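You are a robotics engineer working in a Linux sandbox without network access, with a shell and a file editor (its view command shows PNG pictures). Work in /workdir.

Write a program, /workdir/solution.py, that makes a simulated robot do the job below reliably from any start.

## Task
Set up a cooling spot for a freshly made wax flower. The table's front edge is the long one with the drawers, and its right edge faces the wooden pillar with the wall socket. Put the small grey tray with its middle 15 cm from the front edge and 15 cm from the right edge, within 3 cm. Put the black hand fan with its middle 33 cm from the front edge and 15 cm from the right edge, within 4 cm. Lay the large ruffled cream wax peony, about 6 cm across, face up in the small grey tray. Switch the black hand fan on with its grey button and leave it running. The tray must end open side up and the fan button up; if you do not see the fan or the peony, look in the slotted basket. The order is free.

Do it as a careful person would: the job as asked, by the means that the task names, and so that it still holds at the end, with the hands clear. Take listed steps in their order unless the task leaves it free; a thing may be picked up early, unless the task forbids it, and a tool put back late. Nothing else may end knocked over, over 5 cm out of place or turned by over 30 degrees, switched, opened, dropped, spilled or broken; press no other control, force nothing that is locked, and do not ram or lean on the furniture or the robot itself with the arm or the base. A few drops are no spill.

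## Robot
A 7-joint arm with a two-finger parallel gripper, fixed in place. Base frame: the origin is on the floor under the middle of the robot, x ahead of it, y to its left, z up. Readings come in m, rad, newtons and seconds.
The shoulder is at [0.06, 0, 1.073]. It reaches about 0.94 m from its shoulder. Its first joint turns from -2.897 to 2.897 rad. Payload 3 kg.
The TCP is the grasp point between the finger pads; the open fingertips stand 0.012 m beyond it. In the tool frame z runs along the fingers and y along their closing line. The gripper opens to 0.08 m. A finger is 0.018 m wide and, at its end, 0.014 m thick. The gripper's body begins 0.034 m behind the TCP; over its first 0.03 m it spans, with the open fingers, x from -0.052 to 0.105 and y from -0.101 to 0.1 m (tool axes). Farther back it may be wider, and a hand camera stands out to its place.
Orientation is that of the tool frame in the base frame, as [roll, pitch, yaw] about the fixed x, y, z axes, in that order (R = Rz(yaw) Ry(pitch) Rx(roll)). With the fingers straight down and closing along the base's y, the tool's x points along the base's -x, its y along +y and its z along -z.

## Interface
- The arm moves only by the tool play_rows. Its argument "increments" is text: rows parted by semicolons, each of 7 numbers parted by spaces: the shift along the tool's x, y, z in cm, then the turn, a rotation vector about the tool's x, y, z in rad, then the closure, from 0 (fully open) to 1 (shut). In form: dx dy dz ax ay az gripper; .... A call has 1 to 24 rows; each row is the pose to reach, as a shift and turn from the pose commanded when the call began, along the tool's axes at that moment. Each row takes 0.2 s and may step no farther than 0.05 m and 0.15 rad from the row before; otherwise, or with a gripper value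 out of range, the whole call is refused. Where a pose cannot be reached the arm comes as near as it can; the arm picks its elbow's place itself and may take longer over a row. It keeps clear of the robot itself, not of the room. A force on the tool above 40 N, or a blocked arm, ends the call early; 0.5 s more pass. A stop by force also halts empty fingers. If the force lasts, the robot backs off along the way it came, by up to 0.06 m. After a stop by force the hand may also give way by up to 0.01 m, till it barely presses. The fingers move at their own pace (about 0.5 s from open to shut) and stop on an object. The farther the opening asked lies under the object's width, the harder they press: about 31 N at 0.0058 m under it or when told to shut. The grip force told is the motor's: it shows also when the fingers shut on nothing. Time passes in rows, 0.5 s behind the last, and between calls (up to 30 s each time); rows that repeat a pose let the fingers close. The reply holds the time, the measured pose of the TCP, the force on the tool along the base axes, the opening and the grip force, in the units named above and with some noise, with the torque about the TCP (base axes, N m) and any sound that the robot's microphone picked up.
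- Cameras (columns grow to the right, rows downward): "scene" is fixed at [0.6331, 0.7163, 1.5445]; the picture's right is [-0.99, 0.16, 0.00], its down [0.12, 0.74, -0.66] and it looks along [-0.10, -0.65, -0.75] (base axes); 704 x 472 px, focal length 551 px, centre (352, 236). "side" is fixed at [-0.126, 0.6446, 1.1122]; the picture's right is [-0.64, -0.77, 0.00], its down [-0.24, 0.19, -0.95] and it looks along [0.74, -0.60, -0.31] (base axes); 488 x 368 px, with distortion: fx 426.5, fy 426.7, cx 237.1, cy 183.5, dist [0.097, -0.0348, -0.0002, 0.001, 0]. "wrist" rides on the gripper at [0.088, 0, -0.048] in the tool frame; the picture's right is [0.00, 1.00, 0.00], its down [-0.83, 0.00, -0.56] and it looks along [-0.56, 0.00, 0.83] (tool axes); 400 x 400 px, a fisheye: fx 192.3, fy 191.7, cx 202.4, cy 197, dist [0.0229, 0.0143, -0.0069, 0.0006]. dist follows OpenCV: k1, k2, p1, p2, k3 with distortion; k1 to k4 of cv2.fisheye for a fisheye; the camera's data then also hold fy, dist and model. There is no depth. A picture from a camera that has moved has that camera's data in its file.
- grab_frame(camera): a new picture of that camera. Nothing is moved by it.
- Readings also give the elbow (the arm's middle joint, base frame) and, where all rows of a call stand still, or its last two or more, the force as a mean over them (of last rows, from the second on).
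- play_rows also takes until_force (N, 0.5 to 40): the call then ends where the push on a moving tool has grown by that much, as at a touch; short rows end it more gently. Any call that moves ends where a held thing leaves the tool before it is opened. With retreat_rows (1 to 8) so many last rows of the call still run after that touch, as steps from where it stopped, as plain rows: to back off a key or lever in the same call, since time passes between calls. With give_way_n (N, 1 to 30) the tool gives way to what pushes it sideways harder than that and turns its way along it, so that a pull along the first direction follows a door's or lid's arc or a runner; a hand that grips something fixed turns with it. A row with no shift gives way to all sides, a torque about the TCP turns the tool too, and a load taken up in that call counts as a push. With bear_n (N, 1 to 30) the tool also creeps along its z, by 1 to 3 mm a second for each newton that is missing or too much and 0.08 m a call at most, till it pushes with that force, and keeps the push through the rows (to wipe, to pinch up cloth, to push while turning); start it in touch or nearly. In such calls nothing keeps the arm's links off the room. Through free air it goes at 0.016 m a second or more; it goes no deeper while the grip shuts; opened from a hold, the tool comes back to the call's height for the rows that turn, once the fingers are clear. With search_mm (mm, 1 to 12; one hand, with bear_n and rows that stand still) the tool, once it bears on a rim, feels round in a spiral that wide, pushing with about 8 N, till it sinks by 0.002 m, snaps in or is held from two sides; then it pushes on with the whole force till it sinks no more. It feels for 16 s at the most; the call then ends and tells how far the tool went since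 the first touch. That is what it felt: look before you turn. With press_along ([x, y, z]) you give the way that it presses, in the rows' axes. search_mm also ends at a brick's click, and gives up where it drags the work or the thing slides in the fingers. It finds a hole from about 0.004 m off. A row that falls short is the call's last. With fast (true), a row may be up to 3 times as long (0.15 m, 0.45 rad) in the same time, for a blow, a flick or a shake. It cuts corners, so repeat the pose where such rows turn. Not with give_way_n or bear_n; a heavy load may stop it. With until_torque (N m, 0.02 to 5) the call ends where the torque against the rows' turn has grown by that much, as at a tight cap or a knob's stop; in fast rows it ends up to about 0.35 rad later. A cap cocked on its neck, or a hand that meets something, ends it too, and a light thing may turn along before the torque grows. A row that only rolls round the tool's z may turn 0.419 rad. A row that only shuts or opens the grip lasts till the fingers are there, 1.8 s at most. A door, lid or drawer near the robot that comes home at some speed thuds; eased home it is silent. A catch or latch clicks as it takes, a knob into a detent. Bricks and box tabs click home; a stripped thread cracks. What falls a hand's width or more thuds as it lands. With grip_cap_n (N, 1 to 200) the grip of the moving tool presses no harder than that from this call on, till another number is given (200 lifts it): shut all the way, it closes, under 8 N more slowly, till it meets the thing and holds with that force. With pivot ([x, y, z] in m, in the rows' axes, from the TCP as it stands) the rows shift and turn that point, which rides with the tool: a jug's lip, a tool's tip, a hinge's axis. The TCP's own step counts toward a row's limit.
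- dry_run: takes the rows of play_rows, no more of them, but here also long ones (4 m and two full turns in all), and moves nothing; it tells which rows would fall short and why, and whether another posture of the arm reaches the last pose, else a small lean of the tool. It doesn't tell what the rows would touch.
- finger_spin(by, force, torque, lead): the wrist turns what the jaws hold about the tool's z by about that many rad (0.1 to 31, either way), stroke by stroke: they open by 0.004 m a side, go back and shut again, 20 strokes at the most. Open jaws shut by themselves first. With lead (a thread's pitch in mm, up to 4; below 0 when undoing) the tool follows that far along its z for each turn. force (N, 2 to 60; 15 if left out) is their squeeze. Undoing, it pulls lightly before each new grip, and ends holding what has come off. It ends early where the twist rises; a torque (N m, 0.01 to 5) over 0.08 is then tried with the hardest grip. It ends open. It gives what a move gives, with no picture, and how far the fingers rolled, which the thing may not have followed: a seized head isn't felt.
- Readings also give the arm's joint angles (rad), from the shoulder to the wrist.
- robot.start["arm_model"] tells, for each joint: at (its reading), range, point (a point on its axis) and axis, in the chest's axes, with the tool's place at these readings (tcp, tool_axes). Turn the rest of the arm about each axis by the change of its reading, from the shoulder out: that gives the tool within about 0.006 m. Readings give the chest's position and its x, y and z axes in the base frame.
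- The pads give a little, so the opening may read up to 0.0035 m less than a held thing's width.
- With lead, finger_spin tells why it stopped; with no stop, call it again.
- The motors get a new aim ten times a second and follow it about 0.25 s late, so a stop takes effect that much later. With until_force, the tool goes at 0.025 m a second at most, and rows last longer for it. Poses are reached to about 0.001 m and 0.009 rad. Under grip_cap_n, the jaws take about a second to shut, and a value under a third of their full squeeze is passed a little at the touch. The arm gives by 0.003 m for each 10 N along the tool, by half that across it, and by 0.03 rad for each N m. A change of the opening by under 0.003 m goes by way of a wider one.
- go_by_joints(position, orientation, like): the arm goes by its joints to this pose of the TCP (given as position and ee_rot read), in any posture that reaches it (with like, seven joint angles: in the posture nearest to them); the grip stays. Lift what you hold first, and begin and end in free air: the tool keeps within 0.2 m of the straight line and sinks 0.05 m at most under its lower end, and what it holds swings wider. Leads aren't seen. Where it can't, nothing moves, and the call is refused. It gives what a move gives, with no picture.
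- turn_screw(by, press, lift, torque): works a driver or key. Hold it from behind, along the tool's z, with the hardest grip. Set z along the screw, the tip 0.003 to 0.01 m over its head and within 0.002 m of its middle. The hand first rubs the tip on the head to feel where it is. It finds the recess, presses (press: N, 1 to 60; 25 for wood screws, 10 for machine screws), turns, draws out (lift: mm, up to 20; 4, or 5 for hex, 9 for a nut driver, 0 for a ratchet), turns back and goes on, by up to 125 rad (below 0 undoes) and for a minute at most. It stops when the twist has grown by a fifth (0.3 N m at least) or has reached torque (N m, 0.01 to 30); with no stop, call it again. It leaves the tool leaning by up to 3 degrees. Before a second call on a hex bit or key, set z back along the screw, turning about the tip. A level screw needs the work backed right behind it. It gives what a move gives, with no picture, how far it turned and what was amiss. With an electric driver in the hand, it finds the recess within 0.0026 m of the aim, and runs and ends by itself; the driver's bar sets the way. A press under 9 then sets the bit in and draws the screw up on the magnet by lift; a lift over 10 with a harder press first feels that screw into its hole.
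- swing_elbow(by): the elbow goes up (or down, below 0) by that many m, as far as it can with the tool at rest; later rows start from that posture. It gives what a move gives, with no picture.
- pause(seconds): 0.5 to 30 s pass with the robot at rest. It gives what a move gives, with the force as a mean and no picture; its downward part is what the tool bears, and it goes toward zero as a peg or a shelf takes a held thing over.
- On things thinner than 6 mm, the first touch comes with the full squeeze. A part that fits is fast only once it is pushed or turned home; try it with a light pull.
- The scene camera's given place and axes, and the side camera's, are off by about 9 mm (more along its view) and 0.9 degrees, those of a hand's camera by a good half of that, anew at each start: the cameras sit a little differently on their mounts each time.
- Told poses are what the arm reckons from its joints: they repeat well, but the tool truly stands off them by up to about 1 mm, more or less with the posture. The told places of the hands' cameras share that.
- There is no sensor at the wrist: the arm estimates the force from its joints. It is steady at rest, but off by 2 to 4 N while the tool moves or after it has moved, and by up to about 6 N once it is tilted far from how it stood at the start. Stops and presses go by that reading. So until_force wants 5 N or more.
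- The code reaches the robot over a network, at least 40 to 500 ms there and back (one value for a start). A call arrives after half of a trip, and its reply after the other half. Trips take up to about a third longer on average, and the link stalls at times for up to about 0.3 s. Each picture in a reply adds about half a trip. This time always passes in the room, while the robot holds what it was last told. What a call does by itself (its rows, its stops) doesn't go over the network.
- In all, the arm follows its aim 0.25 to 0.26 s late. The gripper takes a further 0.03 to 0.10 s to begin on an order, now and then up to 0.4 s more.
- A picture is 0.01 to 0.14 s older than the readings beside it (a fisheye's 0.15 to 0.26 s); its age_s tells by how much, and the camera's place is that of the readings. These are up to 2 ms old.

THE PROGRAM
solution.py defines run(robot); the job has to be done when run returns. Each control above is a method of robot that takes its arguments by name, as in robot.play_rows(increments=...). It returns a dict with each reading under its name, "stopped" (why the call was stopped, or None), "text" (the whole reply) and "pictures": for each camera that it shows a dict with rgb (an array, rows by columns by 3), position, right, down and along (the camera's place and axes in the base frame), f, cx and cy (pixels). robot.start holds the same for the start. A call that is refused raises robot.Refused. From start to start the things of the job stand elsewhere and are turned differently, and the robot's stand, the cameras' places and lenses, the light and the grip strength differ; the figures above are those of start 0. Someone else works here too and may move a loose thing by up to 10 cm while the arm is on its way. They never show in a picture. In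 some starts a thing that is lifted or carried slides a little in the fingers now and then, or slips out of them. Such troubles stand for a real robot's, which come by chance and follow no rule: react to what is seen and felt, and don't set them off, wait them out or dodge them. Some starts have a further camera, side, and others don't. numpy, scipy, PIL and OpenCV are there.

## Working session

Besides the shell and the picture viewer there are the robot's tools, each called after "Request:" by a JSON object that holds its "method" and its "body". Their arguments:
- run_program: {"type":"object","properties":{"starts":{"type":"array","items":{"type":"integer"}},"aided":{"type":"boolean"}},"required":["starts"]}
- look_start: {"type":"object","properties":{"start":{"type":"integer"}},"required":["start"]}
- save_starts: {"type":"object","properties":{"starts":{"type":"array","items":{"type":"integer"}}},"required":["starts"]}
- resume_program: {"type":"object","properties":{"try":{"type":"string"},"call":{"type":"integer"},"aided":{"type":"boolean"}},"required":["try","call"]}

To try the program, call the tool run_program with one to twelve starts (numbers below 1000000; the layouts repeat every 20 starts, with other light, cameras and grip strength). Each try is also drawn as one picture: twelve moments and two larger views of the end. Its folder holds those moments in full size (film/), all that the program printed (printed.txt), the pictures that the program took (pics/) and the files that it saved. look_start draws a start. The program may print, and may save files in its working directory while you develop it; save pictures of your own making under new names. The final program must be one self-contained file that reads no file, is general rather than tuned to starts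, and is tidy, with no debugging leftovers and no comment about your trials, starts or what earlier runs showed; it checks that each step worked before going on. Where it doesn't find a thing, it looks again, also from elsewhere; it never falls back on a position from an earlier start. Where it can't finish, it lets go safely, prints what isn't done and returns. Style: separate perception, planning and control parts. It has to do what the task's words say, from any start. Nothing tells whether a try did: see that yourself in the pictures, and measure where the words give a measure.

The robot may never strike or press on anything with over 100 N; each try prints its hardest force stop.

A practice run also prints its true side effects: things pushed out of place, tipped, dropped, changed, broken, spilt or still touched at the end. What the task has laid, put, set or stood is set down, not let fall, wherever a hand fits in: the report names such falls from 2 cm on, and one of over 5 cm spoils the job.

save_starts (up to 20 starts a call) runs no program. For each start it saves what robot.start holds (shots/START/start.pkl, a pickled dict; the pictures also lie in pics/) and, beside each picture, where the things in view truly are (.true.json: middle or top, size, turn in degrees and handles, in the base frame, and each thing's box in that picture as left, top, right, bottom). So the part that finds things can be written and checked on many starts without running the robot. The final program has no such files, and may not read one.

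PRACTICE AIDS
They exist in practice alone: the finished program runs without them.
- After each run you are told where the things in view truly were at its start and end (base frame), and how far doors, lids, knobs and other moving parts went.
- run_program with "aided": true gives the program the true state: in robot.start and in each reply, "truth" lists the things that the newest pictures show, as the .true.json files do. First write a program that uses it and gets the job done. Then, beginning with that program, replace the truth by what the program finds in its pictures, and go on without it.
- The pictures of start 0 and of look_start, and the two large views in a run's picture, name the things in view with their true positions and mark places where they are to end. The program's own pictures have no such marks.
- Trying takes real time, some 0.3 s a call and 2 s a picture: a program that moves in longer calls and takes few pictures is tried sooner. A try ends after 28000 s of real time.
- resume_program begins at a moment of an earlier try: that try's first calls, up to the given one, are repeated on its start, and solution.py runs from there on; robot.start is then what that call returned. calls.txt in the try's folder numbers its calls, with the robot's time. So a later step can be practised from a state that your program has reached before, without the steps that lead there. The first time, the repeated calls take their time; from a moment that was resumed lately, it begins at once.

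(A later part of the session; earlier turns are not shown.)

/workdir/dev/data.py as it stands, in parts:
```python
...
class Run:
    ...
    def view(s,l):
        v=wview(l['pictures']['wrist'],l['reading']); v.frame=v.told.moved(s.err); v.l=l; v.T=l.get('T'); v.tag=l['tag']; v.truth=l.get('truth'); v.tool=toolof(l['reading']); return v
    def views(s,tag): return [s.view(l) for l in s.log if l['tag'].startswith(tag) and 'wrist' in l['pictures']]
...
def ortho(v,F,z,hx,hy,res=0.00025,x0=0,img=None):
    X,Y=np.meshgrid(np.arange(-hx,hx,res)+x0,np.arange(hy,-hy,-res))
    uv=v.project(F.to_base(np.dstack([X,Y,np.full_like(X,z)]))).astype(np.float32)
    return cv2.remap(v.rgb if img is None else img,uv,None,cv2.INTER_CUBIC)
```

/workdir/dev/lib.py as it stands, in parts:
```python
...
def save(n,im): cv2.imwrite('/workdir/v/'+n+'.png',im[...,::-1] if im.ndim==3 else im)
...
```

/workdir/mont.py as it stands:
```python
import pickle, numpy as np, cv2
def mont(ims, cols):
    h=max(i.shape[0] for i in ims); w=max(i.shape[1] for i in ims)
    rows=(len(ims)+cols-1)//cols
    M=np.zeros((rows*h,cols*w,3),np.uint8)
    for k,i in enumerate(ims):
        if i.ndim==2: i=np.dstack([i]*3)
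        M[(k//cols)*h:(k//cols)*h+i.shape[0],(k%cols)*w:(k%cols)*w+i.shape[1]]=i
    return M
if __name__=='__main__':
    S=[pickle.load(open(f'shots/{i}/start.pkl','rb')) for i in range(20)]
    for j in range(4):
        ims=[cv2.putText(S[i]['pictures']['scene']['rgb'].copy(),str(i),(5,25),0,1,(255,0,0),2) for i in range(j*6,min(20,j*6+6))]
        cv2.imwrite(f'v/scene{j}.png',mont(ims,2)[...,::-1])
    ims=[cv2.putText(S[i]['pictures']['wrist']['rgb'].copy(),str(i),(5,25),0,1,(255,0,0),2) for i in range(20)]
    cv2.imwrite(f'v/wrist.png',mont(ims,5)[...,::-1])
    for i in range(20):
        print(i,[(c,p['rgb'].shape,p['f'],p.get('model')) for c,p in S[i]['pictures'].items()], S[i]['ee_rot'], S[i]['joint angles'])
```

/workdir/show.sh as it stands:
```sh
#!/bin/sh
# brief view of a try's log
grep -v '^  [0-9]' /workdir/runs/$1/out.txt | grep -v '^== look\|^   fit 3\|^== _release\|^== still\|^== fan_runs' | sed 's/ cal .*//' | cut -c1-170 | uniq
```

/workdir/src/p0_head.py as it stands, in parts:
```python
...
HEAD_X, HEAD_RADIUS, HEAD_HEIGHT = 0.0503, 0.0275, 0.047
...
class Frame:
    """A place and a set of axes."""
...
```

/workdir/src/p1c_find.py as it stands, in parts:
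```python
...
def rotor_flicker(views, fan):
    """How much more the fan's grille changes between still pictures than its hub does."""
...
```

```bash
cd /workdir && ./show.sh 011_start22 | head -70; cat dev/data.py dev/lib.py
```

```text
== _find_table
== survey
LOC basket [0.499 0.154 0.   ] yaw 89 tilt 0 err  
TABLE [0.282 0.155 0.76 ] 0.4273846448167954
LOC tray [0.211 0.325 0.   ] yaw 161 tilt 0 err [0.1 1.6 0. ] 0
== _pick tray
   fit 1 0.56 moved 0.4
== _set_down
   SETDOWN [0.454 0.299 0.776 2.8   0.    0.   ] tilt 0
TRUTH tray [0.491, 0.48, 0.766] -> [0.43, 0.303, 0.766] -109.0 0
LOC tray [0.149 0.148 0.   ] yaw 160 tilt 0 err [0.3 1.4 0. ] 0
LOC fan [0.52  0.184 0.048] yaw 76 tilt 0 err [-0.2  1.1  0. ] 0
== _pick fan
   fit 1 0.43 moved 0.2
== _set_down
   SETDOWN [ 0.628  0.355  0.801 -0.167 -0.     0.492] tilt 0
DROPPED fan 0.02 [0.499 0.227 0.133]
== let_go
TRUTH fan [0.801, 0.342, 0.831] -> [0.796, 0.34, 0.832] -102.0 0
LOC fan [0.515 0.181 0.049] yaw 77 tilt 1 err [-0.1  0.7  0.6] 0
== _pick fan
   fit 1 0.41 moved 0.6
== let_go
   DRY would fall short: row 5, 6, 7, 8, 9, 10, 11 (row 5: the arm is stretched; short by 0.003 m and 0.14 rad; another posture of the arm reaches the last pose)
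   DRY would fall short: row 7, 8, 9, 10 (row 7: the arm is stretched; short by 0.005 m and 0.175 rad; another posture of the arm reaches the last pose)
   DRY would fall short: row 6, 7, 8, 9 (row 6: the arm is stretched; short by 0.005 m and 0.175 rad; another posture of the arm reaches the last pose)
   DRY would fall short: row 12 (row 12: joint 7 at its end (1 is at the shoulder); short by 0.001 m and 1.152 rad; another posture of the arm reaches the last pose)
   DRY would fall short: row 5, 6, 7, 8, 12 (row 5: the arm is stretched; short by 0.001 m and 0.07 rad; another posture of the arm reaches the last pose)
   DRY would fall short: row 6, 7, 8, 9, 10, 11, 12 (row 6: the arm is stretched; short by 0.005 m and 0.122 rad; another posture of the arm reaches the last pose)
   DRY would fall short: row 12 (row 12: joint 7 at its end (1 is at the shoulder); short by 0.002 m and 1.222 rad; another posture of the arm reaches the last pose)
   DRY would fall short: row 12 (row 12: joint 7 at its end (1 is at the shoulder); short by 0.0 m and 1.484 rad; another posture of the arm reaches the last pose)
   DRY would fall short: row 4, 5, 6, 7, 8, 9 (row 4: the arm is stretched; short by 0.015 m and 0.314 rad; another posture of the arm reaches the last pose)
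   DRY would fall short: row 3, 4, 5, 6, 7, 8, 9, 10, 11, 12 (row 3: the arm is stretched; short by 0.006 m and 0.105 rad; another posture of the arm reaches the last pos
   DRY would fall short: row 3, 4, 5, 6, 7, 8, 9, 10, 11, 12 (row 3: the arm is stretched; short by 0.011 m and 0.209 rad; another posture of the arm reaches the last pos
   DRY would fall short: row 4, 5, 6, 9 (row 4: the arm is stretched; short by 0.008 m and 0.175 rad; another posture of the arm reaches the last pose)
   DRY would fall short: row 3, 4, 5, 6, 7, 8, 9, 10, 11, 12 (row 3: the arm is stretched; short by 0.003 m and 0.052 rad; another posture of the arm reaches the last pos
   DRY would fall short: row 3, 4, 5, 6, 7, 8, 9, 10, 11, 12 (row 3: the arm is stretched; short by 0.007 m and 0.14 rad; another posture of the arm reaches the last pose
   DRY would fall short: row 4, 5, 6, 7, 8, 11 (row 4: the arm is stretched; short by 0.005 m and 0.087 rad; another posture of the arm reaches the last pose)
   DRY would fall short: row 3, 4, 5, 6, 7, 8, 9, 10, 11, 12 (row 3: the arm is stretched; short by 0.004 m and 0.087 rad; another posture of the arm reaches the last pos
   DRY would fall short: row 9 (row 9: the arm is stretched; short by 0.011 m and 5.428 rad; another posture of the arm reaches the last pose)
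   DRY would fall short: row 4, 5, 6, 7, 8, 9, 10, 11, 12 (row 4: the arm is stretched; short by 0.012 m and 0.262 rad; another posture of the arm reaches the last pose)
   DRY would fall short: row 4, 5, 6, 7, 8, 9 (row 4: the arm is stretched; short by 0.01 m and 0.314 rad; another posture of the arm reaches the last pose)
== let_go
   DRY would fall short: row 4, 5, 6, 7, 8, 9, 10, 11, 12 (row 4: the arm is stretched; short by 0.014 m and 0.157 rad; another posture of the arm reaches the last pose)
   DRY would fall short: row 12 (row 12: joint 7 at its end (1 is at the shoulder); short by 0.001 m and 1.484 rad; another posture of the arm reaches the last pose)
   DRY would fall short: row 4, 5, 6, 7, 9 (row 4: the arm is stretched; short by 0.015 m and 0.314 rad; another posture of the arm reaches the last pose)
   DRY would fall short: row 3, 4, 5, 6, 7, 8, 9, 10, 11, 12 (row 3: the arm is stretched; short by 0.006 m and 0.105 rad; another posture of the arm reaches the last pos
   DRY would fall short: row 3, 4, 5, 6, 7, 8, 9, 10, 11, 12 (row 3: the arm is stretched; short by 0.011 m and 0.209 rad; another posture of the arm reaches the last pos
   DRY would fall short: row 4, 5, 6, 9 (row 4: the arm is stretched; short by 0.007 m and 0.175 rad; another posture of the arm reaches the last pose)
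   DRY would fall short: row 3, 4, 5, 6, 7, 8, 9, 10, 11, 12 (row 3: the arm is stretched; short by 0.004 m and 0.052 rad; another posture of the arm reaches the last pos
   DRY would fall short: row 3, 4, 5, 6, 7, 8, 9, 10, 11, 12 (row 3: the arm is stretched; short by 0.008 m and 0.14 rad; another posture of the arm reaches the last pose
   DRY would fall short: row 4, 5, 6, 7, 8, 11 (row 4: the arm is stretched; short by 0.005 m and 0.087 rad; another posture of the arm reaches the last pose)
   DRY would fall short: row 3, 4, 5, 6, 7, 8, 9, 10, 11, 12 (row 3: the arm is stretched; short by 0.004 m and 0.087 rad; another posture of the arm reaches the last pos
   DRY would fall short: row 9 (row 9: the arm is stretched; short by 0.011 m and 5.428 rad; another posture of the arm reaches the last pose)
   DRY would fall short: row 4, 5, 6, 7, 8, 9, 10, 11, 12 (row 4: the arm is stretched; short by 0.012 m and 0.262 rad; another posture of the arm reaches the last pose)
   DRY would fall short: row 4, 5, 6, 7, 8, 9 (row 4: the arm is stretched; short by 0.011 m and 0.314 rad; another posture of the arm reaches the last pose)
== let_go
   DRY would fall short: row 4, 5, 6, 7, 8, 9, 10, 11, 12 (row 4: the arm is stretched; short by 0.014 m and 0.192 rad; another posture of the arm reaches the last pose)
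   DRY would fall short: row 12 (row 12: joint 7 at its end (1 is at the shoulder); short by 0.001 m and 1.484 rad; another posture of the arm reaches the last pose)
   DRY would fall short: row 4, 5, 6, 7, 8, 10 (row 4: the arm is stretched; short by 0.015 m and 0.314 rad; another posture of the arm reaches the last pose)
   DRY would fall short: row 3, 4, 5, 6, 7, 8, 9, 10, 11, 12 (row 3: the arm is stretched; short by 0.006 m and 0.105 rad; another posture of the arm reaches the last pos
   DRY would fall short: row 3, 4, 5, 6, 7, 8, 9, 10, 11, 12 (row 3: the arm is stretched; short by 0.01 m and 0.192 rad; another posture of the arm reaches the last pose
   DRY would fall short: row 4, 5, 6, 10 (row 4: the arm is stretched; short by 0.007 m and 0.175 rad; another posture of the arm reaches the last pose)
   DRY would fall short: row 3, 4, 5, 6, 7, 8, 9, 10, 11, 12 (row 3: the arm is stretched; short by 0.003 m and 0.052 rad; another posture of the arm reaches the last pos
   DRY would fall short: row 3, 4, 5, 6, 7, 8, 9, 10, 11, 12 (row 3: the arm is stretched; short by 0.007 m and 0.14 rad; another posture of the arm reaches the last pose
   DRY would fall short: row 4, 5, 6, 7, 8, 11 (row 4: the arm is stretched; short by 0.004 m and 0.052 rad; another posture of the arm reaches the last pose)
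   DRY would fall short: row 3, 4, 5, 6, 7, 8, 9, 10, 11, 12 (row 3: the arm is stretched; short by 0.004 m and 0.087 rad; another posture of the arm reaches the last pos
   DRY would fall short: row 10 (row 10: the arm is stretched; short by 0.01 m and 5.288 rad; another posture of the arm reaches the last pose)
   DRY would fall short: row 4, 5, 6, 7, 8, 9, 10, 11, 12 (row 4: the arm is stretched; short by 0.012 m and 0.262 rad; another posture of the arm reaches the last pose)
   DRY would fall short: row 4, 5, 6, 7, 8, 10 (row 4: the arm is stretched; short by 0.01 m and 0.314 rad; another posture of the arm reaches the last pose)
import glob,os,pickle,time
from lib import start,truth,table_frame,save,mont
import numpy as np
exec(''.join(open(f).read() for f in sorted(glob.glob('/workdir/src/p[012]*.py'))))
np.set_printoptions(precision=1,suppress=True,linewidth=200)
def toolof(r): return Frame(r['position'],Rotation.from_euler('xyz',r['ee_rot']).as_matrix())
OFFS={'tray':90,'fan':180,'peony':0,'basket':0}
def tframe(n,t): return Frame.level([*t['centre'][:2],t['foot_top_z'][0]],np.radians(t['yaw']+OFFS[n]))
def wview(p,r): return View(p,np.split(toolof(r).to_base(finger_points(r['finger_gap'])),2))
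class Run:
    def __init__(s,d,cal=True):
        if not d.startswith('/'): d='/workdir/runs/'+d
        s.d=d; s.name=d.split('/')[-1]; L=pickle.load(open(d+'/log.pkl','rb')); s.start=L['start']; s.log=L['log']
        s.n=int(d.split('start')[-1]); s.table=Frame(*table_frame(truth(s.n%20))); s.err=np.zeros(6)
        if 'err' in s.log[-1]: s.err=s.log[-1]['err']
        elif cal:
            f=f'/workdir/dev/cal/{s.n}.npy'
            if not os.path.exists(f): c=Calibration(); c.learn(s.views('')[:24]); np.save(f,c.error)
            s.err=np.load(f)
    def view(s,l):
        v=wview(l['pictures']['wrist'],l['reading']); v.frame=v.told.moved(s.err); v.l=l; v.T=l.get('T'); v.tag=l['tag']; v.truth=l.get('truth'); v.tool=toolof(l['reading']); return v
    def views(s,tag): return [s.view(l) for l in s.log if l['tag'].startswith(tag) and 'wrist' in l['pictures']]
    def looks(s,n):
        return [(Frame(*l['found']),[s.view(x) for x in s.log[i-2:i+1]]) for i,l in enumerate(s.log) if 'found' in l and l['tag']=='look '+n]
RUNS=sorted(glob.glob('/workdir/runs/00[78]_*'))
def ortho(v,F,z,hx,hy,res=0.00025,x0=0,img=None):
    X,Y=np.meshgrid(np.arange(-hx,hx,res)+x0,np.arange(hy,-hy,-res))
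    uv=v.project(F.to_base(np.dstack([X,Y,np.full_like(X,z)]))).astype(np.float32)
    return cv2.remap(v.rgb if img is None else img,uv,None,cv2.INTER_CUBIC)
import sys; sys.path.insert(0,'/workdir')
import pickle, json, numpy as np, cv2
from mont import mont
from scipy.spatial.transform import Rotation as Rot
from scipy.optimize import least_squares
np.set_printoptions(precision=4,suppress=True,linewidth=160)
class Cam:
    def __init__(s,p):
        s.rgb=p['rgb']; s.p=np.array(p['position'],float)
        R=np.array([p['right'],p['down'],p['along']],float).T
        s.R=Rot.from_matrix(R).as_matrix()
        s.f=np.array([p['f'],p.get('fy',p['f'])]); s.c=np.array([p['cx'],p['cy']]); s.model=p.get('model'); s.k=np.array(p.get('dist',[0]*5))
    def adj(s,d):
        import copy
        o=copy.copy(s); o.p=s.p+s.R@d[:3]; o.R=s.R@Rot.from_rotvec(d[3:6]).as_matrix(); return o
    def proj(s,P):
        q=(np.asarray(P)-s.p)@s.R
        if s.model=='fisheye':
            r=np.hypot(q[...,0],q[...,1])+1e-12; t=np.arctan2(r,q[...,2]); k=s.k
            d=t*(1+k[0]*t**2+k[1]*t**4+k[2]*t**6+k[3]*t**8)
            return q[...,:2]*(d/r)[...,None]*s.f+s.c
        x=q[...,:2]/q[...,2:]; r2=(x**2).sum(-1,keepdims=True)
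        return x*(1+s.k[0]*r2+s.k[1]*r2**2)*s.f+s.c
    def ray(s,uv):
        x=(np.asarray(uv,float)-s.c)/s.f; d=np.linalg.norm(x,axis=-1,keepdims=True)+1e-12; k=s.k; t=d.copy()
        if s.model=='fisheye':
            for _ in range(10): t=d/(1+k[0]*t**2+k[1]*t**4+k[2]*t**6+k[3]*t**8)
        else:
            for _ in range(10): t=d/(1+k[0]*t**2+k[1]*t**4)
            t=np.arctan(t)
        return np.concatenate([x/d*np.sin(t),np.cos(t)],-1)@s.R.T
    def onz(s,uv,z):
        r=s.ray(uv); return s.p+r*((z-s.p[2])/r[...,2:])
    def ortho(s,z,x0,x1,y0,y1,res):
        X,Y=np.meshgrid(np.arange(x1,x0,-res),np.arange(y1,y0,-res),indexing='ij')
        uv=s.proj(np.dstack([X,Y,np.full_like(X,z)])).astype(np.float32)
        return cv2.remap(s.rgb,uv[...,0],uv[...,1],cv2.INTER_CUBIC)
def start(i): return pickle.load(open(f'/workdir/shots/{i}/start.pkl','rb'))
def truth(i): return json.load(open(f'/workdir/shots/{i}/pics/000_scene.true.json'))['things']
def table_frame(th):
    t=[x for x in th if x['name']=='white desk top'][0]; a=np.radians(t['yaw']+90)
    R=Rot.from_euler('z',a).as_matrix(); return np.array(t['top'])-R@[0.21,0.19,0],R
def pose(r): return np.array(r['position']), Rot.from_euler('xyz', r['ee_rot']).as_matrix()
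def save(n,im): cv2.imwrite('/workdir/v/'+n+'.png',im[...,::-1] if im.ndim==3 else im)
def tri(Ps,Ds):
    A=sum(np.eye(3)-np.outer(d,d) for d in Ds); b=sum((np.eye(3)-np.outer(d,d))@p for p,d in zip(Ps,Ds)); return np.linalg.solve(A,b)
```

```bash
cd /workdir && grep -v DRY runs/011_start22/out.txt | awk '/DROPPED fan/{f=1} f' | cut -c1-230 | head -60; cat runs/011_start22/printed.txt | cut -c1-200 | uniq -c | head -30
```

```text
DROPPED fan 0.02 [0.499 0.227 0.133]
== let_go
  156.7 [ 0.736  0.376  0.89  -0.1   -0.001  0.489] err [ 0.4 -0.2  0. ] [0.3, 0.0, -1.8] 0.0 22.2 [0.792, 0.784, -0.318, 1.559, -0.204, 0.456, 0.873]  
== _release
  158.6 [ 0.736  0.376  0.95  -0.1   -0.001  0.489] err [-0.1  0.1 -0.3] [1.5, -0.7, -1.0] 0.0 23.0 [0.796, 0.684, -0.316, 1.559, -0.204, 0.548, 0.841]  
== look fan
  162.9 [ 0.737  0.301  0.991 -1.04   0.     0.   ] err [0.4 0.5 0. ] [-0.8, 0.6, -2.1] 0.0 22.6 [0.628, 0.717, -0.305, 1.246, 0.215, 1.211, 1.356]  
TRUTH fan [0.801, 0.342, 0.831] -> [0.796, 0.34, 0.832] -102.0 0
  167.0 [ 0.739  0.284  0.981 -0.516  0.     0.   ] err [0.  0.5 0. ] [2.1, -0.8, -0.7] 0.0 22.6 [0.552, 0.693, -0.222, 1.297, 0.154, 1.169, 0.836]  
  173.8 [0.722 0.366 0.991 1.578 0.    0.   ] err [ 0.1 -0.2  0.5] [-0.6, -1.5, -3.1] 0.0 22.5 [0.41, 0.766, 0.15, 1.138, -0.115, 1.241, -1.021]  
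   fit 3 0.11 moved 9.6
   fit 3 0.42 moved 2.4
   fit 3 0.42 moved 0.3
   fit 3 0.42 moved 1.9
   fit 3 0.42 moved 0.7
   fit 3 0.42 moved 2.0
   fit 3 0.42 moved 2.1
  186.3 [ 0.704  0.412  0.922  2.102  0.    -0.25 ] err [-0.1  0.9 -0.3] [0.0, 0.4, -1.0] 0.0 22.7 [0.545, 0.892, 0.133, 1.101, -0.375, 1.203, -1.325]  
  191.0 [ 0.634  0.325  0.896  2.625  0.    -0.5  ] err [ 0.3 -0.1 -0.1] [-0.2, 1.8, -0.9] 0.0 22.8 [0.562, 0.49, 0.012, 1.916, -0.796, 0.642, -1.428]  
  194.6 [ 0.678  0.285  0.922  2.625  0.    -0.25 ] err [0.  0.3 0.5] [-0.2, 0.0, -1.4] 0.0 22.8 [0.321, 0.511, 0.161, 1.791, -0.428, 0.747, -1.866]  
   fit 3 0.09 moved 5.7
   fit 3 0.47 moved 2.8
   fit 3 0.47 moved 0.5
   fit 3 0.47 moved 2.4
   fit 3 0.47 moved 0.5
   fit 3 0.47 moved 0.6
   fit 3 0.28 moved 5.2
  208.3 [ 0.748  0.418  0.914  2.625  0.    -0.5  ] err [-0.4  0.  -0.3] [-0.3, -1.0, -1.4] 0.0 23.1 [0.588, 0.913, 0.054, 1.152, -0.62, 0.948, -1.667]  
  212.2 [ 0.688  0.367  0.904  2.625  0.    -0.5  ] err [-0.3 -0.3 -0.3] [1.2, 2.2, -2.5] 0.0 22.4 [0.574, 0.658, 0.028, 1.618, -0.705, 0.761, -1.536]  
  215.9 [ 0.732  0.327  0.93   2.625  0.    -0.25 ] err [ 0.3 -0.1  0. ] [0.9, 0.2, -2.2] 0.0 22.5 [0.354, 0.707, 0.176, 1.442, -0.414, 0.902, -1.904]  
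   fit 3 0.53 moved 0.6
   fit 3 0.53 moved 0.5
   fit 3 0.53 moved 1.3
   fit 3 0.53 moved 0.4
   fit 3 0.53 moved 0.3
   fit 3 0.53 moved 0.5
   fit 3 0.53 moved 1.3
LOC fan [0.515 0.181 0.049] yaw 77 tilt 1 err [-0.1  0.7  0.6] 0 cal [-4.2  2.1 -0.8  0.5  6.9 -3.8]
== _pick fan
  226.4 [ 0.732  0.327  0.93   2.627 -0.001 -0.249] err [ 0.1 -0.  -0.1] [-0.1, 0.2, -1.7] 0.0737 0.2 [0.354, 0.707, 0.176, 1.442, -0.414, 0.902, -1.904]  
  231.2 [ 0.704  0.368  0.92   0.867 -0.     0.238] err [ 0.3 -0.8  0.5] [-0.7, -1.5, -1.7] 0.0737 0.1 [0.497, 0.651, 0.014, 1.583, 0.11, 0.691, -0.436]  
  235.5 [ 0.807  0.39   0.914 -0.042  0.     0.489] err [ 0.2  0.3 -0.2] [0.1, 0.6, -2.4] 0.0737 0.0 [0.763, 1.002, -0.394, 1.138, 0.066, 0.639, 0.607]  
== still_there fan
   fit 1 0.41 moved 0.6
  237.5 [ 0.807  0.39   0.877 -0.042  0.     0.489] err [-0.7  0.4 -0.8] [1.1, 0.5, -1.3] 0.0737 0.1 [0.756, 1.061, -0.386, 1.127, 0.068, 0.59, 0.621]  
  241.2 [ 0.807  0.39   0.849 -0.042  0.     0.489] err [0.2 0.  0.2] [1.2, -0.7, 1.2] 0.0737 0.1 [0.747, 1.112, -0.379, 1.105, 0.07, 0.562, 0.632]  
  242.8 [ 0.807  0.39   0.849 -0.043  0.     0.489] err [0.  0.1 0.2] [0.5, -0.4, 0.4] 0.0538 29.4 [0.745, 1.112, -0.379, 1.105, 0.072, 0.562, 0.63]  
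  245.4 [ 0.807  0.39   0.886 -0.043  0.001  0.489] err [-0.2 -0.  -0.2] [1.1, -0.3, -4.0] 0.0 20.5 [0.754, 1.044, -0.382, 1.134, 0.063, 0.597, 0.618]  stopped in row 5: the held thing left the tool; the commanded pose is now the 
== let_go
  246.9 [ 0.807  0.39   0.886 -0.041  0.001  0.49 ] err [0.  0.1 0. ] [1.0, -0.4, -3.9] 0.0 20.2 [0.754, 1.044, -0.382, 1.134, 0.063, 0.597, 0.618]  
== _release
  248.7 [ 0.807  0.39   0.946 -0.041  0.001  0.49 ] err [-0.1 -0.2 -0.2] [-0.6, 0.9, -2.6] 0.0 20.2 [0.761, 0.949, -0.389, 1.143, 0.051, 0.677, 0.6]  
== look fan
  255.7 [ 0.74   0.315  0.987 -1.04   0.     0.   ] err [-0.4  0.3  0.7] [1.3, -0.1, -0.5] 0.0 20.5 [0.717, 0.78, -0.438, 1.189, 0.321, 1.241, 1.328]  
  259.7 [ 0.752  0.297  0.977 -0.516  0.     0.   ] err [ 0.1  0.4 -0.2] [1.9, 1.0, -2.5] 0.0 20.3 [0.627, 0.792, -0.346, 1.166, 0.258, 1.227, 0.806]  
  264.1 [0.784 0.291 0.987 0.007 0.    0.   ] err [-0.4 -0.3  0.2] [0.9, 0.4, -1.2] 0.0 20.3 [0.508, 0.918, -0.248, 0.897, 0.201, 1.344, 0.304]  
   fit 3 0.42 moved 1.3
   fit 3 0.42 moved 2.7
   fit 3 0.42 moved 0.2
   fit 3 0.42 moved 1.3
      1 place_fan: dev drop
      1 place_fan: stopped in row 5: the held thing left the tool; the commanded pose is now the measured one
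      4 place_fan: no clear way to look there
      1 place_peony: stopped in row 11: the force on the tool passed its limit at 40 N (the readings are from after the stop); the commanded pose is now the measured one
      1 place_peony: the peony is no longer seen where it was
      1 place_peony: stopped in row 3: the force on the tool passed its limit at 40 N (the readings are from after the stop); the commanded pose is now the measured one
      1 place_peony: stopped in row 5: the force on the tool passed its limit at 45 N (the readings are from after the stop); the commanded pose is now the measured one
      1 place_peony: stopped in row 3: the force on the tool passed its limit at 40 N (the readings are from after the stop); the commanded pose is now the measured one
      1 place_peony: stopped in row 4: the force on the tool passed its limit at 40 N (the readings are from after the stop); the commanded pose is now the measured one
      6 start_fan: no clear way to press the button
      1 place_peony: dev drop
      2 place_peony: the peony is no longer seen where it was
      6 start_fan: the fan was not found
      6 place_fan: the fan was not found
      6 start_fan: the fan was not found
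      1 Not done: the fan in its place; the fan running
```

```bash
cd /workdir && ./show.sh 011_start26 | grep -v DRY | head -40; cd dev; cat > t1.py <<'E'
from data import *
r=Run('011_start26')
vs=r.views('look fan')
print(len(vs),[ (v.T['fan']['centre'],v.T['fan']['tilt']) for v in vs[3:4]], vs[4].T['fan'])
save('a',np.hstack([v.rgb for v in vs[3:6]]))
E
python3 t1.py
```

```text
== _find_table
== survey
LOC basket [0.498 0.154 0.   ] yaw 90 tilt 0 err  
TABLE [0.283 0.109 0.76 ] 0.029147613869295756
LOC tray [0.235 0.302 0.   ] yaw 161 tilt 0 err [0.1 1.  0. ] 0
== _pick tray
   fit 1 0.62 moved 1.0
== _set_down
   SETDOWN [0.432 0.259 0.776 2.793 0.    0.   ] tilt 0
TRUTH tray [0.517, 0.41, 0.766] -> [0.432, 0.26, 0.766] -110.0 0
LOC tray [0.15  0.152 0.   ] yaw 160 tilt 0 err [0.1 0.9 0. ] 0
LOC fan [0.518 0.183 0.048] yaw 77 tilt 0 err [-0.2  0.4 -0.5] 0
== _pick fan
   fit 1 0.46 moved 0.9
== let_go
LOC fan [0.517 0.184 0.048] yaw 75 tilt 1 err [ 0.2  0.7 -0.4] 0
== _pick fan
   fit 1 0.43 moved 0.8
== _set_down
   SETDOWN [ 0.63   0.306  0.801 -0.174  0.     0.418] tilt 0
DROPPED fan 0.131 [0.39  0.206 0.129]
== let_go
TRUTH fan [0.799, 0.293, 0.831] -> [0.61, 0.296, 0.783] -95.0 90
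== let_go
LOC peony [0.517 0.072 0.05 ] yaw -0 tilt 0 err [ 0.5  2.1 -1.4] 0
== _pick peony
   fit 1 0.33 moved 1.7
== _set_down
   SETDOWN [0.432 0.261 0.777 1.222 0.    0.209] tilt 0
DROPPED peony 0.18 [0.314 0.113 0.128]
== let_go
TRUTH peony [0.799, 0.179, 0.826] -> [0.606, 0.177, 0.773] 34.0 166
LOC peony [0.326 0.064 0.024] yaw -179 tilt 163 err [ 2.7 -3.6 30.7] 166
== _pick peony
== let_go
LOC peony [0.326 0.065 0.025] yaw -179 tilt 165 err [ 2.5 -2.9 32.2] 166
== _pick peony
== let_go
LOC peony [0.326 0.065 0.025] yaw 180 tilt 166 err [ 2.5 -2.9 32.1] 166
== _pick peony
516 [([0.799, 0.293, 0.831], 0)] {'name': 'black hand fan', 'centre': [0.799, 0.293, 0.831], 'size': [0.156, 0.055, 0.047], 'yaw': -105.0, 'tilt': 0, 'foot_top_z': [0.808, 0.855]}
```

View /workdir/v/a.png

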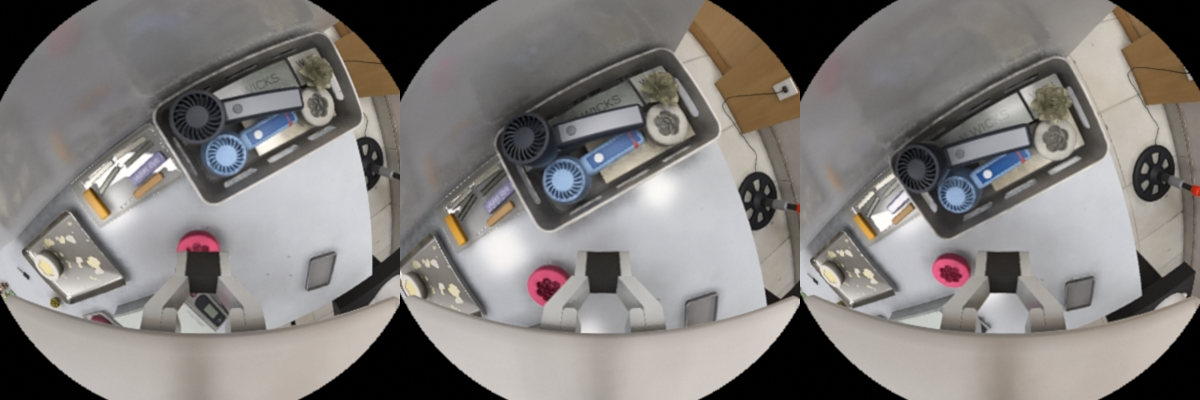

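```bash
cd /workdir/dev; cat > t1.py <<'E'
from data import *
r=Run('011_start26')
L=[l for l in r.log if l['T']['fan']['tilt']==90]
vs=[r.view(l) for l in L[:20]]
print(vs[0].T['fan'])
save('a',np.vstack([np.hstack([v.rgb for v in vs[0:3]]),np.hstack([v.rgb for v in vs[6:9]])]))
E
python3 t1.py
```

```text
{'name': 'black hand fan', 'centre': [0.61, 0.296, 0.783], 'size': [0.156, 0.055, 0.047], 'yaw': -95.0, 'tilt': 90, 'foot_top_z': [0.748, 0.818]}
```

View /workdir/v/a.png

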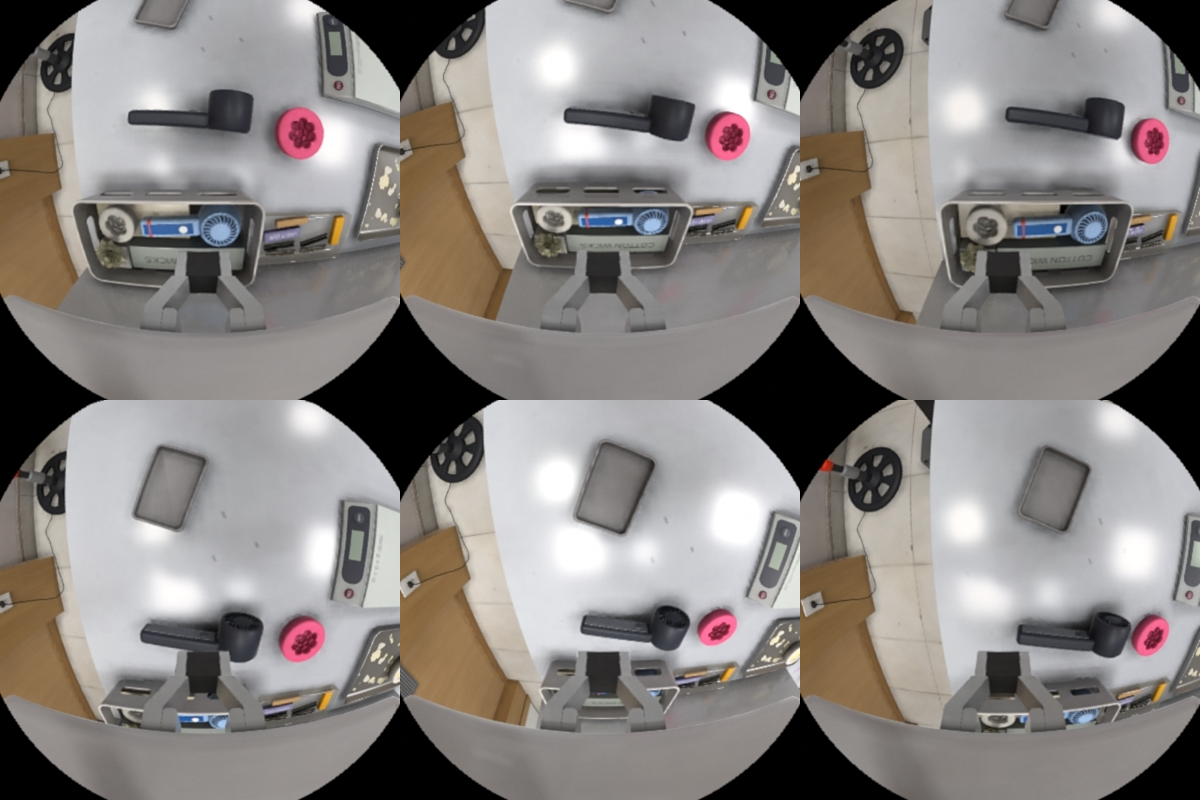

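```bash
cd /workdir; grep -H "left the tool" runs/*/printed.txt | cut -c1-120; grep -B3 -A8 -h "left the tool" runs/01*/out.txt runs/009*/out.txt | grep -v 'fit\|^==' | cut -c1-120 | head -80; ls runs/011_start26; ls runs
```

```text
runs/009_start1/printed.txt:place_peony: stopped in row 4: the held thing left the tool; the commanded pose is now the m
runs/009_start1/printed.txt:place_peony: stopped in row 3: the held thing left the tool; the commanded pose is now the m
runs/010_start1/printed.txt:place_peony: stopped in row 14: the held thing left the tool; the commanded pose is now the 
runs/011_start22/printed.txt:place_fan: stopped in row 5: the held thing left the tool; the commanded pose is now the me
runs/011_start26/printed.txt:place_fan: stopped in row 5: the held thing left the tool; the commanded pose is now the me
runs/011_start29/printed.txt:place_fan: stopped in row 5: the held thing left the tool; the commanded pose is now the me
   SETDOWN [ 0.082  0.522  0.804  3.58   0.    -1.338] tilt 73
   SETDOWN [ 0.06   0.654  0.801  3.929  0.    -1.298] tilt 76
  297.1 [ 0.06   0.654  0.819  3.929  0.    -1.298] err [ 29.4 -14.8 -17. ] [-0.1, 3.0, -1.9] 0.0274 0.1 [1.986, 0.695, 
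  298.4 [ 0.09   0.639  0.802  3.856 -0.    -0.677] err [5.8 0.  1.9] [1.8, 0.4, 0.4] 0.0 0.4 [1.981, 0.691, -0.482, 1.9
  300.1 [ 0.092  0.639  0.863  3.851 -0.001 -0.679] err [ 3.1 -0.7  0.1] [3.1, -1.2, -0.8] 0.0 1.1 [1.946, 0.532, -0.435
  303.3 [ 0.007  0.621  0.926  3.929  0.    -0.25 ] err [1.5 0.1 0.7] [1.9, 2.6, 1.8] 0.0 1.3 [1.646, 0.344, 0.035, 2.04
TRUTH peony [0.165, 0.609, 0.773] -> [0.131, 0.65, 0.773] -145.0 166
  306.4 [ 0.013  0.557  0.9    3.929  0.    -0.5  ] err [ 0.5  0.3 -0.1] [2.4, 1.6, 1.5] 0.0 1.1 [1.878, 0.241, -0.206, 
--
  237.5 [ 0.807  0.39   0.877 -0.042  0.     0.489] err [-0.7  0.4 -0.8] [1.1, 0.5, -1.3] 0.0737 0.1 [0.756, 1.061, -0.3
  241.2 [ 0.807  0.39   0.849 -0.042  0.     0.489] err [0.2 0.  0.2] [1.2, -0.7, 1.2] 0.0737 0.1 [0.747, 1.112, -0.379,
  242.8 [ 0.807  0.39   0.849 -0.043  0.     0.489] err [0.  0.1 0.2] [0.5, -0.4, 0.4] 0.0538 29.4 [0.745, 1.112, -0.379
  245.4 [ 0.807  0.39   0.886 -0.043  0.001  0.489] err [-0.2 -0.  -0.2] [1.1, -0.3, -4.0] 0.0 20.5 [0.754, 1.044, -0.38
  246.9 [ 0.807  0.39   0.886 -0.041  0.001  0.49 ] err [0.  0.1 0. ] [1.0, -0.4, -3.9] 0.0 20.2 [0.754, 1.044, -0.382, 
  248.7 [ 0.807  0.39   0.946 -0.041  0.001  0.49 ] err [-0.1 -0.2 -0.2] [-0.6, 0.9, -2.6] 0.0 20.2 [0.761, 0.949, -0.38
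   DRY would fall short: row 5, 6, 7, 8, 9, 10, 11 (row 5: the arm is stretched; short by 0.003 m and 0.14 rad; another 
   DRY would fall short: row 7, 8, 9, 10 (row 7: the arm is stretched; short by 0.005 m and 0.175 rad; another posture o
   DRY would fall short: row 6, 7, 8, 9 (row 6: the arm is stretched; short by 0.005 m and 0.175 rad; another posture of
--
  111.1 [ 0.812  0.342  0.876 -0.054  0.     0.419] err [-0.  -0.3  0.5] [-0.5, -0.4, 1.1] 0.0744 0.1 [0.6, 0.977, -0.22
  114.8 [ 0.812  0.342  0.848 -0.054  0.     0.419] err [ 0.1  0.2 -0. ] [-0.4, -0.9, -0.5] 0.0744 0.0 [0.592, 1.031, -0
  116.2 [ 0.812  0.342  0.848 -0.054  0.     0.416] err [0.  0.  0.3] [0.0, -0.9, -0.8] 0.0539 32.8 [0.592, 1.03, -0.213
  118.6 [ 0.812  0.342  0.886 -0.055  0.     0.416] err [-0.4  0.1  0.2] [-1.8, -1.3, -1.2] 0.0 20.1 [0.595, 0.962, -0.2
  119.8 [ 0.812  0.342  0.886 -0.055  0.001  0.415] err [ 0.   0.  -0.1] [-2.3, -0.6, -0.4] 0.0 20.6 [0.595, 0.962, -0.2
  121.7 [ 0.812  0.342  0.946 -0.055  0.001  0.415] err [-0.3 -0.7 -0.1] [-1.4, -1.0, -1.1] 0.0 19.8 [0.597, 0.871, -0.2
   DRY would fall short: row 6, 7, 8, 9 (row 6: the arm is stretched; short by 0.004 m and 0.209 rad; another posture of
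  126.3 [0.705 0.361 0.957 1.282 0.001 0.083] err [ 0.2  0.2 -0.5] [-0.2, 2.2, -1.7] 0.0 19.9 [0.34, 0.691, 0.209, 1.382
  130.4 [ 0.737  0.38   0.967  2.619  0.    -0.25 ] err [-0.3  0.   0.2] [-0.4, -0.8, 0.5] 0.0 20.1 [0.361, 0.798, 0.297
--
  130.0 [ 0.814  0.291  0.877 -0.055  0.     0.489] err [-0.   0.1  0.9] [-0.7, 1.0, -0.5] 0.0736 0.0 [0.606, 0.895, -0.
  133.9 [ 0.814  0.291  0.849 -0.055  0.     0.489] err [ 0.8  0.2 -0.1] [-0.8, 1.9, 0.8] 0.0736 0.0 [0.6, 0.951, -0.283
  135.5 [ 0.814  0.291  0.849 -0.056 -0.002  0.49 ] err [ 0.5 -0.3 -0.2] [-0.1, 1.8, -0.9] 0.0537 31.0 [0.59, 0.949, -0.
  137.8 [ 0.814  0.291  0.886 -0.054 -0.     0.489] err [-0.6  0.2 -0.4] [-0.4, 1.5, -0.2] 0.0 23.5 [0.597, 0.88, -0.276
  139.2 [ 0.814  0.291  0.886 -0.051  0.003  0.489] err [0. 0. 0.] [-0.6, 1.8, -0.3] 0.0 23.5 [0.597, 0.88, -0.276, 1.41
  141.0 [ 0.814  0.291  0.946 -0.051  0.003  0.489] err [-0.1  0.  -0.4] [-0.1, 2.6, -2.8] 0.0 23.5 [0.602, 0.782, -0.27
  146.3 [ 0.705  0.306  0.948  1.398  0.001 -0.047] err [-0.1  0.2 -0.4] [0.0, 1.8, 0.2] 0.0 23.1 [0.332, 0.656, 0.155, 
  150.7 [ 0.755  0.319  0.95   2.623  0.    -0.5  ] err [-0.4 -0.3  0.6] [-1.0, 1.0, -0.4] 0.0 23.7 [0.382, 0.689, 0.152
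TRUTH fan [0.801, 0.242, 0.831] -> [0.802, 0.251, 0.831] -104.0 0
--
  159.9 [0.394 0.738 0.863 0.793 0.001 0.209] err [-0.2  0.2 -0.1] [3.1, 1.0, 0.5] 0.0459 12.2 [1.248, 1.011, -0.145, 1.
  163.6 [0.176 0.587 0.888 1.634 0.001 0.209] err [-0.2  0.1 -0.9] [2.4, 1.7, 0.3] 0.0456 14.7 [1.237, 0.353, 0.133, 2.1
  164.9 [0.077 0.518 0.799 2.016 0.002 0.209] err [60.4 45.  90.6] [-0.3, 2.7, 2.7] 0.0297 0.0 [1.203, 0.286, 0.22, 2.3,
  170.0 [ 0.138  0.564  0.846  1.773 -0.002  0.22 ] err [ 2.7 -0.4 -0.3] [2.4, 1.4, 1.2] 0.0 30.3 [1.215, 0.389, 0.199, 
  175.1 [ 0.138  0.564  0.802  1.773 -0.002  0.22 ] err [ 1.9  0.  -1.3] [1.6, 0.3, 1.6] 0.0 29.1 [1.236, 0.503, 0.173, 
  177.9 [ 0.138  0.564  0.76   1.773 -0.002  0.22 ] err [ 1.1 -0.1 25.6] [2.7, 2.0, 3.4] 0.0 29.6 [1.244, 0.543, 0.164, 
  179.6 [ 0.139  0.563  0.846  1.771 -0.004  0.22 ] err [-0.7 -0.2 -0.8] [0.4, 1.0, 1.1] 0.0 29.6 [1.206, 0.389, 0.211, 
  182.4 [ 0.102  0.654  0.874  1.841  0.    -0.5  ] err [ 0.3  0.1 -0. ] [1.1, 0.3, 1.8] 0.0 30.2 [1.482, 0.887, 0.103, 
--
  610.8 [0.092 0.526 0.819 2.364 0.    0.   ] err [-0.2  0.4  0.5] [2.2, 1.8, 1.6] 0.0619 0.0 [1.169, 0.41, 0.314, 2.292
  614.7 [0.092 0.526 0.789 2.364 0.    0.   ] err [-0.3 -0.   0.7] [1.0, 2.1, 1.0] 0.0619 0.0 [1.232, 0.48, 0.246, 2.276
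  616.8 [ 0.091  0.526  0.789  2.364 -0.001 -0.002] err [0.9 0.2 0.7] [0.5, 0.6, 5.4] 0.0437 12.5 [1.229, 0.48, 0.248, 2
  618.1 [ 0.092  0.526  0.809  2.364 -0.    -0.003] err [ 0.3 -0.3 -5.9] [1.5, 1.0, 1.9] 0.0266 0.0 [1.213, 0.445, 0.267
  619.0 [ 0.092  0.525  0.76   2.364 -0.004 -0.002] err [ 0.5  0.3 44.4] [1.0, 0.5, 11.1] 0.0081 0.7 [1.211, 0.442, 0.26
  620.5 [ 0.093  0.526  0.804  2.362 -0.005 -0.   ] err [ 0.  -0.3  0.3] [2.2, 2.0, 6.8] 0.0176 0.0 [1.211, 0.44, 0.269,
  622.2 [ 0.093  0.525  0.865  2.362 -0.004  0.   ] err [-0.4 -0.5 -1.5] [2.5, 1.9, 0.7] 0.0179 0.0 [1.155, 0.298, 0.342
  655.6 [ 0.143  0.726  0.866  2.364  0.    -0.5  ] err [ 0.3  0.  -1.5] [1.2, 1.0, 2.4] 0.0179 0.0 [1.503, 1.183, 0.138
TRUTH tray [0.09, 0.524, 0.766] -> [0.083, 0.509, 0.766] -62.0 0
calls.txt
film
film.png
log.pkl
out.txt
pics
printed.txt
solution.py
002_start0
003_start0
004_start0
005_start0
006_start0
007_start0
007_start1
008_start10
008_start2
008_start3
008_start4
008_start5
008_start6
008_start7
008_start8
009_start0
009_start1
010_start1
011_start22
011_start23
011_start26
011_start29
011_start30
011_start31
```

```bash
cd /workdir/dev; cat > t2.py <<'E'
from data import *
import sys
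def groups(r):
    out=[];cur=[];fan=None
    for l in r.log:
        if l['tag']=='look fan' and 'found' in l: fan=Frame(*l['found'])
        if l['tag']=='fan_runs':
            cur.append(l)
            if len(cur)==8: out.append((fan,[r.view(x) for x in cur])); cur=[]
    return out
if __name__=='__main__':
  rows=[]
  for d,idx in (('011_start23',[0,1,2]),('011_start29',[0,1]),('010_start1',[1])):
    G=groups(Run(d))
    for i in idx:
        fan,vs=G[i]
        o=np.array([ortho(v,fan,HEAD_HEIGHT,0.03,0.03,0.0003,HEAD_X).astype(float) for v in vs])
        print(d,i,rotor_flicker(vs,fan), [round(float(v.rgb.mean()),1) for v in vs], np.array([v.told.origin-vs[0].told.origin for v in vs]).std(0)*1000)
        rows.append(np.vstack([np.clip(o[0]*2,0,255),np.clip(o[5]*2,0,255),np.clip(o.std(0)*25,0,255),np.clip(128+8*(o[0]-o[7]),0,255)]).astype(np.uint8))
  save('a',np.hstack(rows))
E
python3 t2.py; grep -h -A8 _press_button ../runs/011_start{29,30,31}/out.txt | cut -c1-220 | grep -i 'click\|stopped'
```

```text
011_start23 0 1.0961966349156613 [133.8, 146.1, 135.2, 140.2, 144.0, 142.1, 140.6, 147.1] [0.  0.1 0. ]
011_start23 1 1.7084172980537375 [130.3, 139.2, 139.6, 139.9, 144.9, 148.8, 143.3, 139.8] [0. 0. 0.]
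011_start23 2 1.806883132300888 [151.7, 143.8, 134.6, 161.5, 159.9, 147.7, 145.4, 162.9] [0. 0. 0.]
011_start29 0 1.2304975807367937 [131.5, 157.1, 149.5, 147.0, 146.4, 147.8, 161.0, 152.4] [0. 0. 0.]
011_start29 1 6.241455828678243 [144.2, 151.5, 144.6, 152.6, 158.6, 150.7, 159.6, 160.8] [0. 0. 0.]
010_start1 1 3.0530535720533343 [137.7, 135.3, 127.6, 133.9, 132.3, 133.3, 123.8, 124.5] [0. 0. 0.]
  483.4 [0.614 0.21  0.786 1.213 0.    0.   ] err [0.6 0.4 7.6] [0.5, 1.9, 3.2] 0.0 23.9 [0.447, 0.581, -0.08, 2.04, 0.082, 0.524, -0.902] click stopped in row 14: the force on the tool changed by as much as was asked; t
  328.9 [0.612 0.228 0.786 1.132 0.    0.   ] err [0.  0.7 7.3] [0.5, -0.7, 1.4] 0.0 32.0 [0.066, 0.623, 0.318, 2.009, -0.347, 0.562, -0.501] click stopped in row 14: the force on the tool changed by as much as was asked
  325.7 [0.615 0.26  0.786 1.238 0.    0.   ] err [0.2 0.3 7.6] [-2.3, -1.7, 2.5] 0.0 32.1 [0.424, 0.621, 0.014, 1.96, -0.016, 0.56, -0.789] click stopped in row 13: the force on the tool changed by as much as was asked;
```

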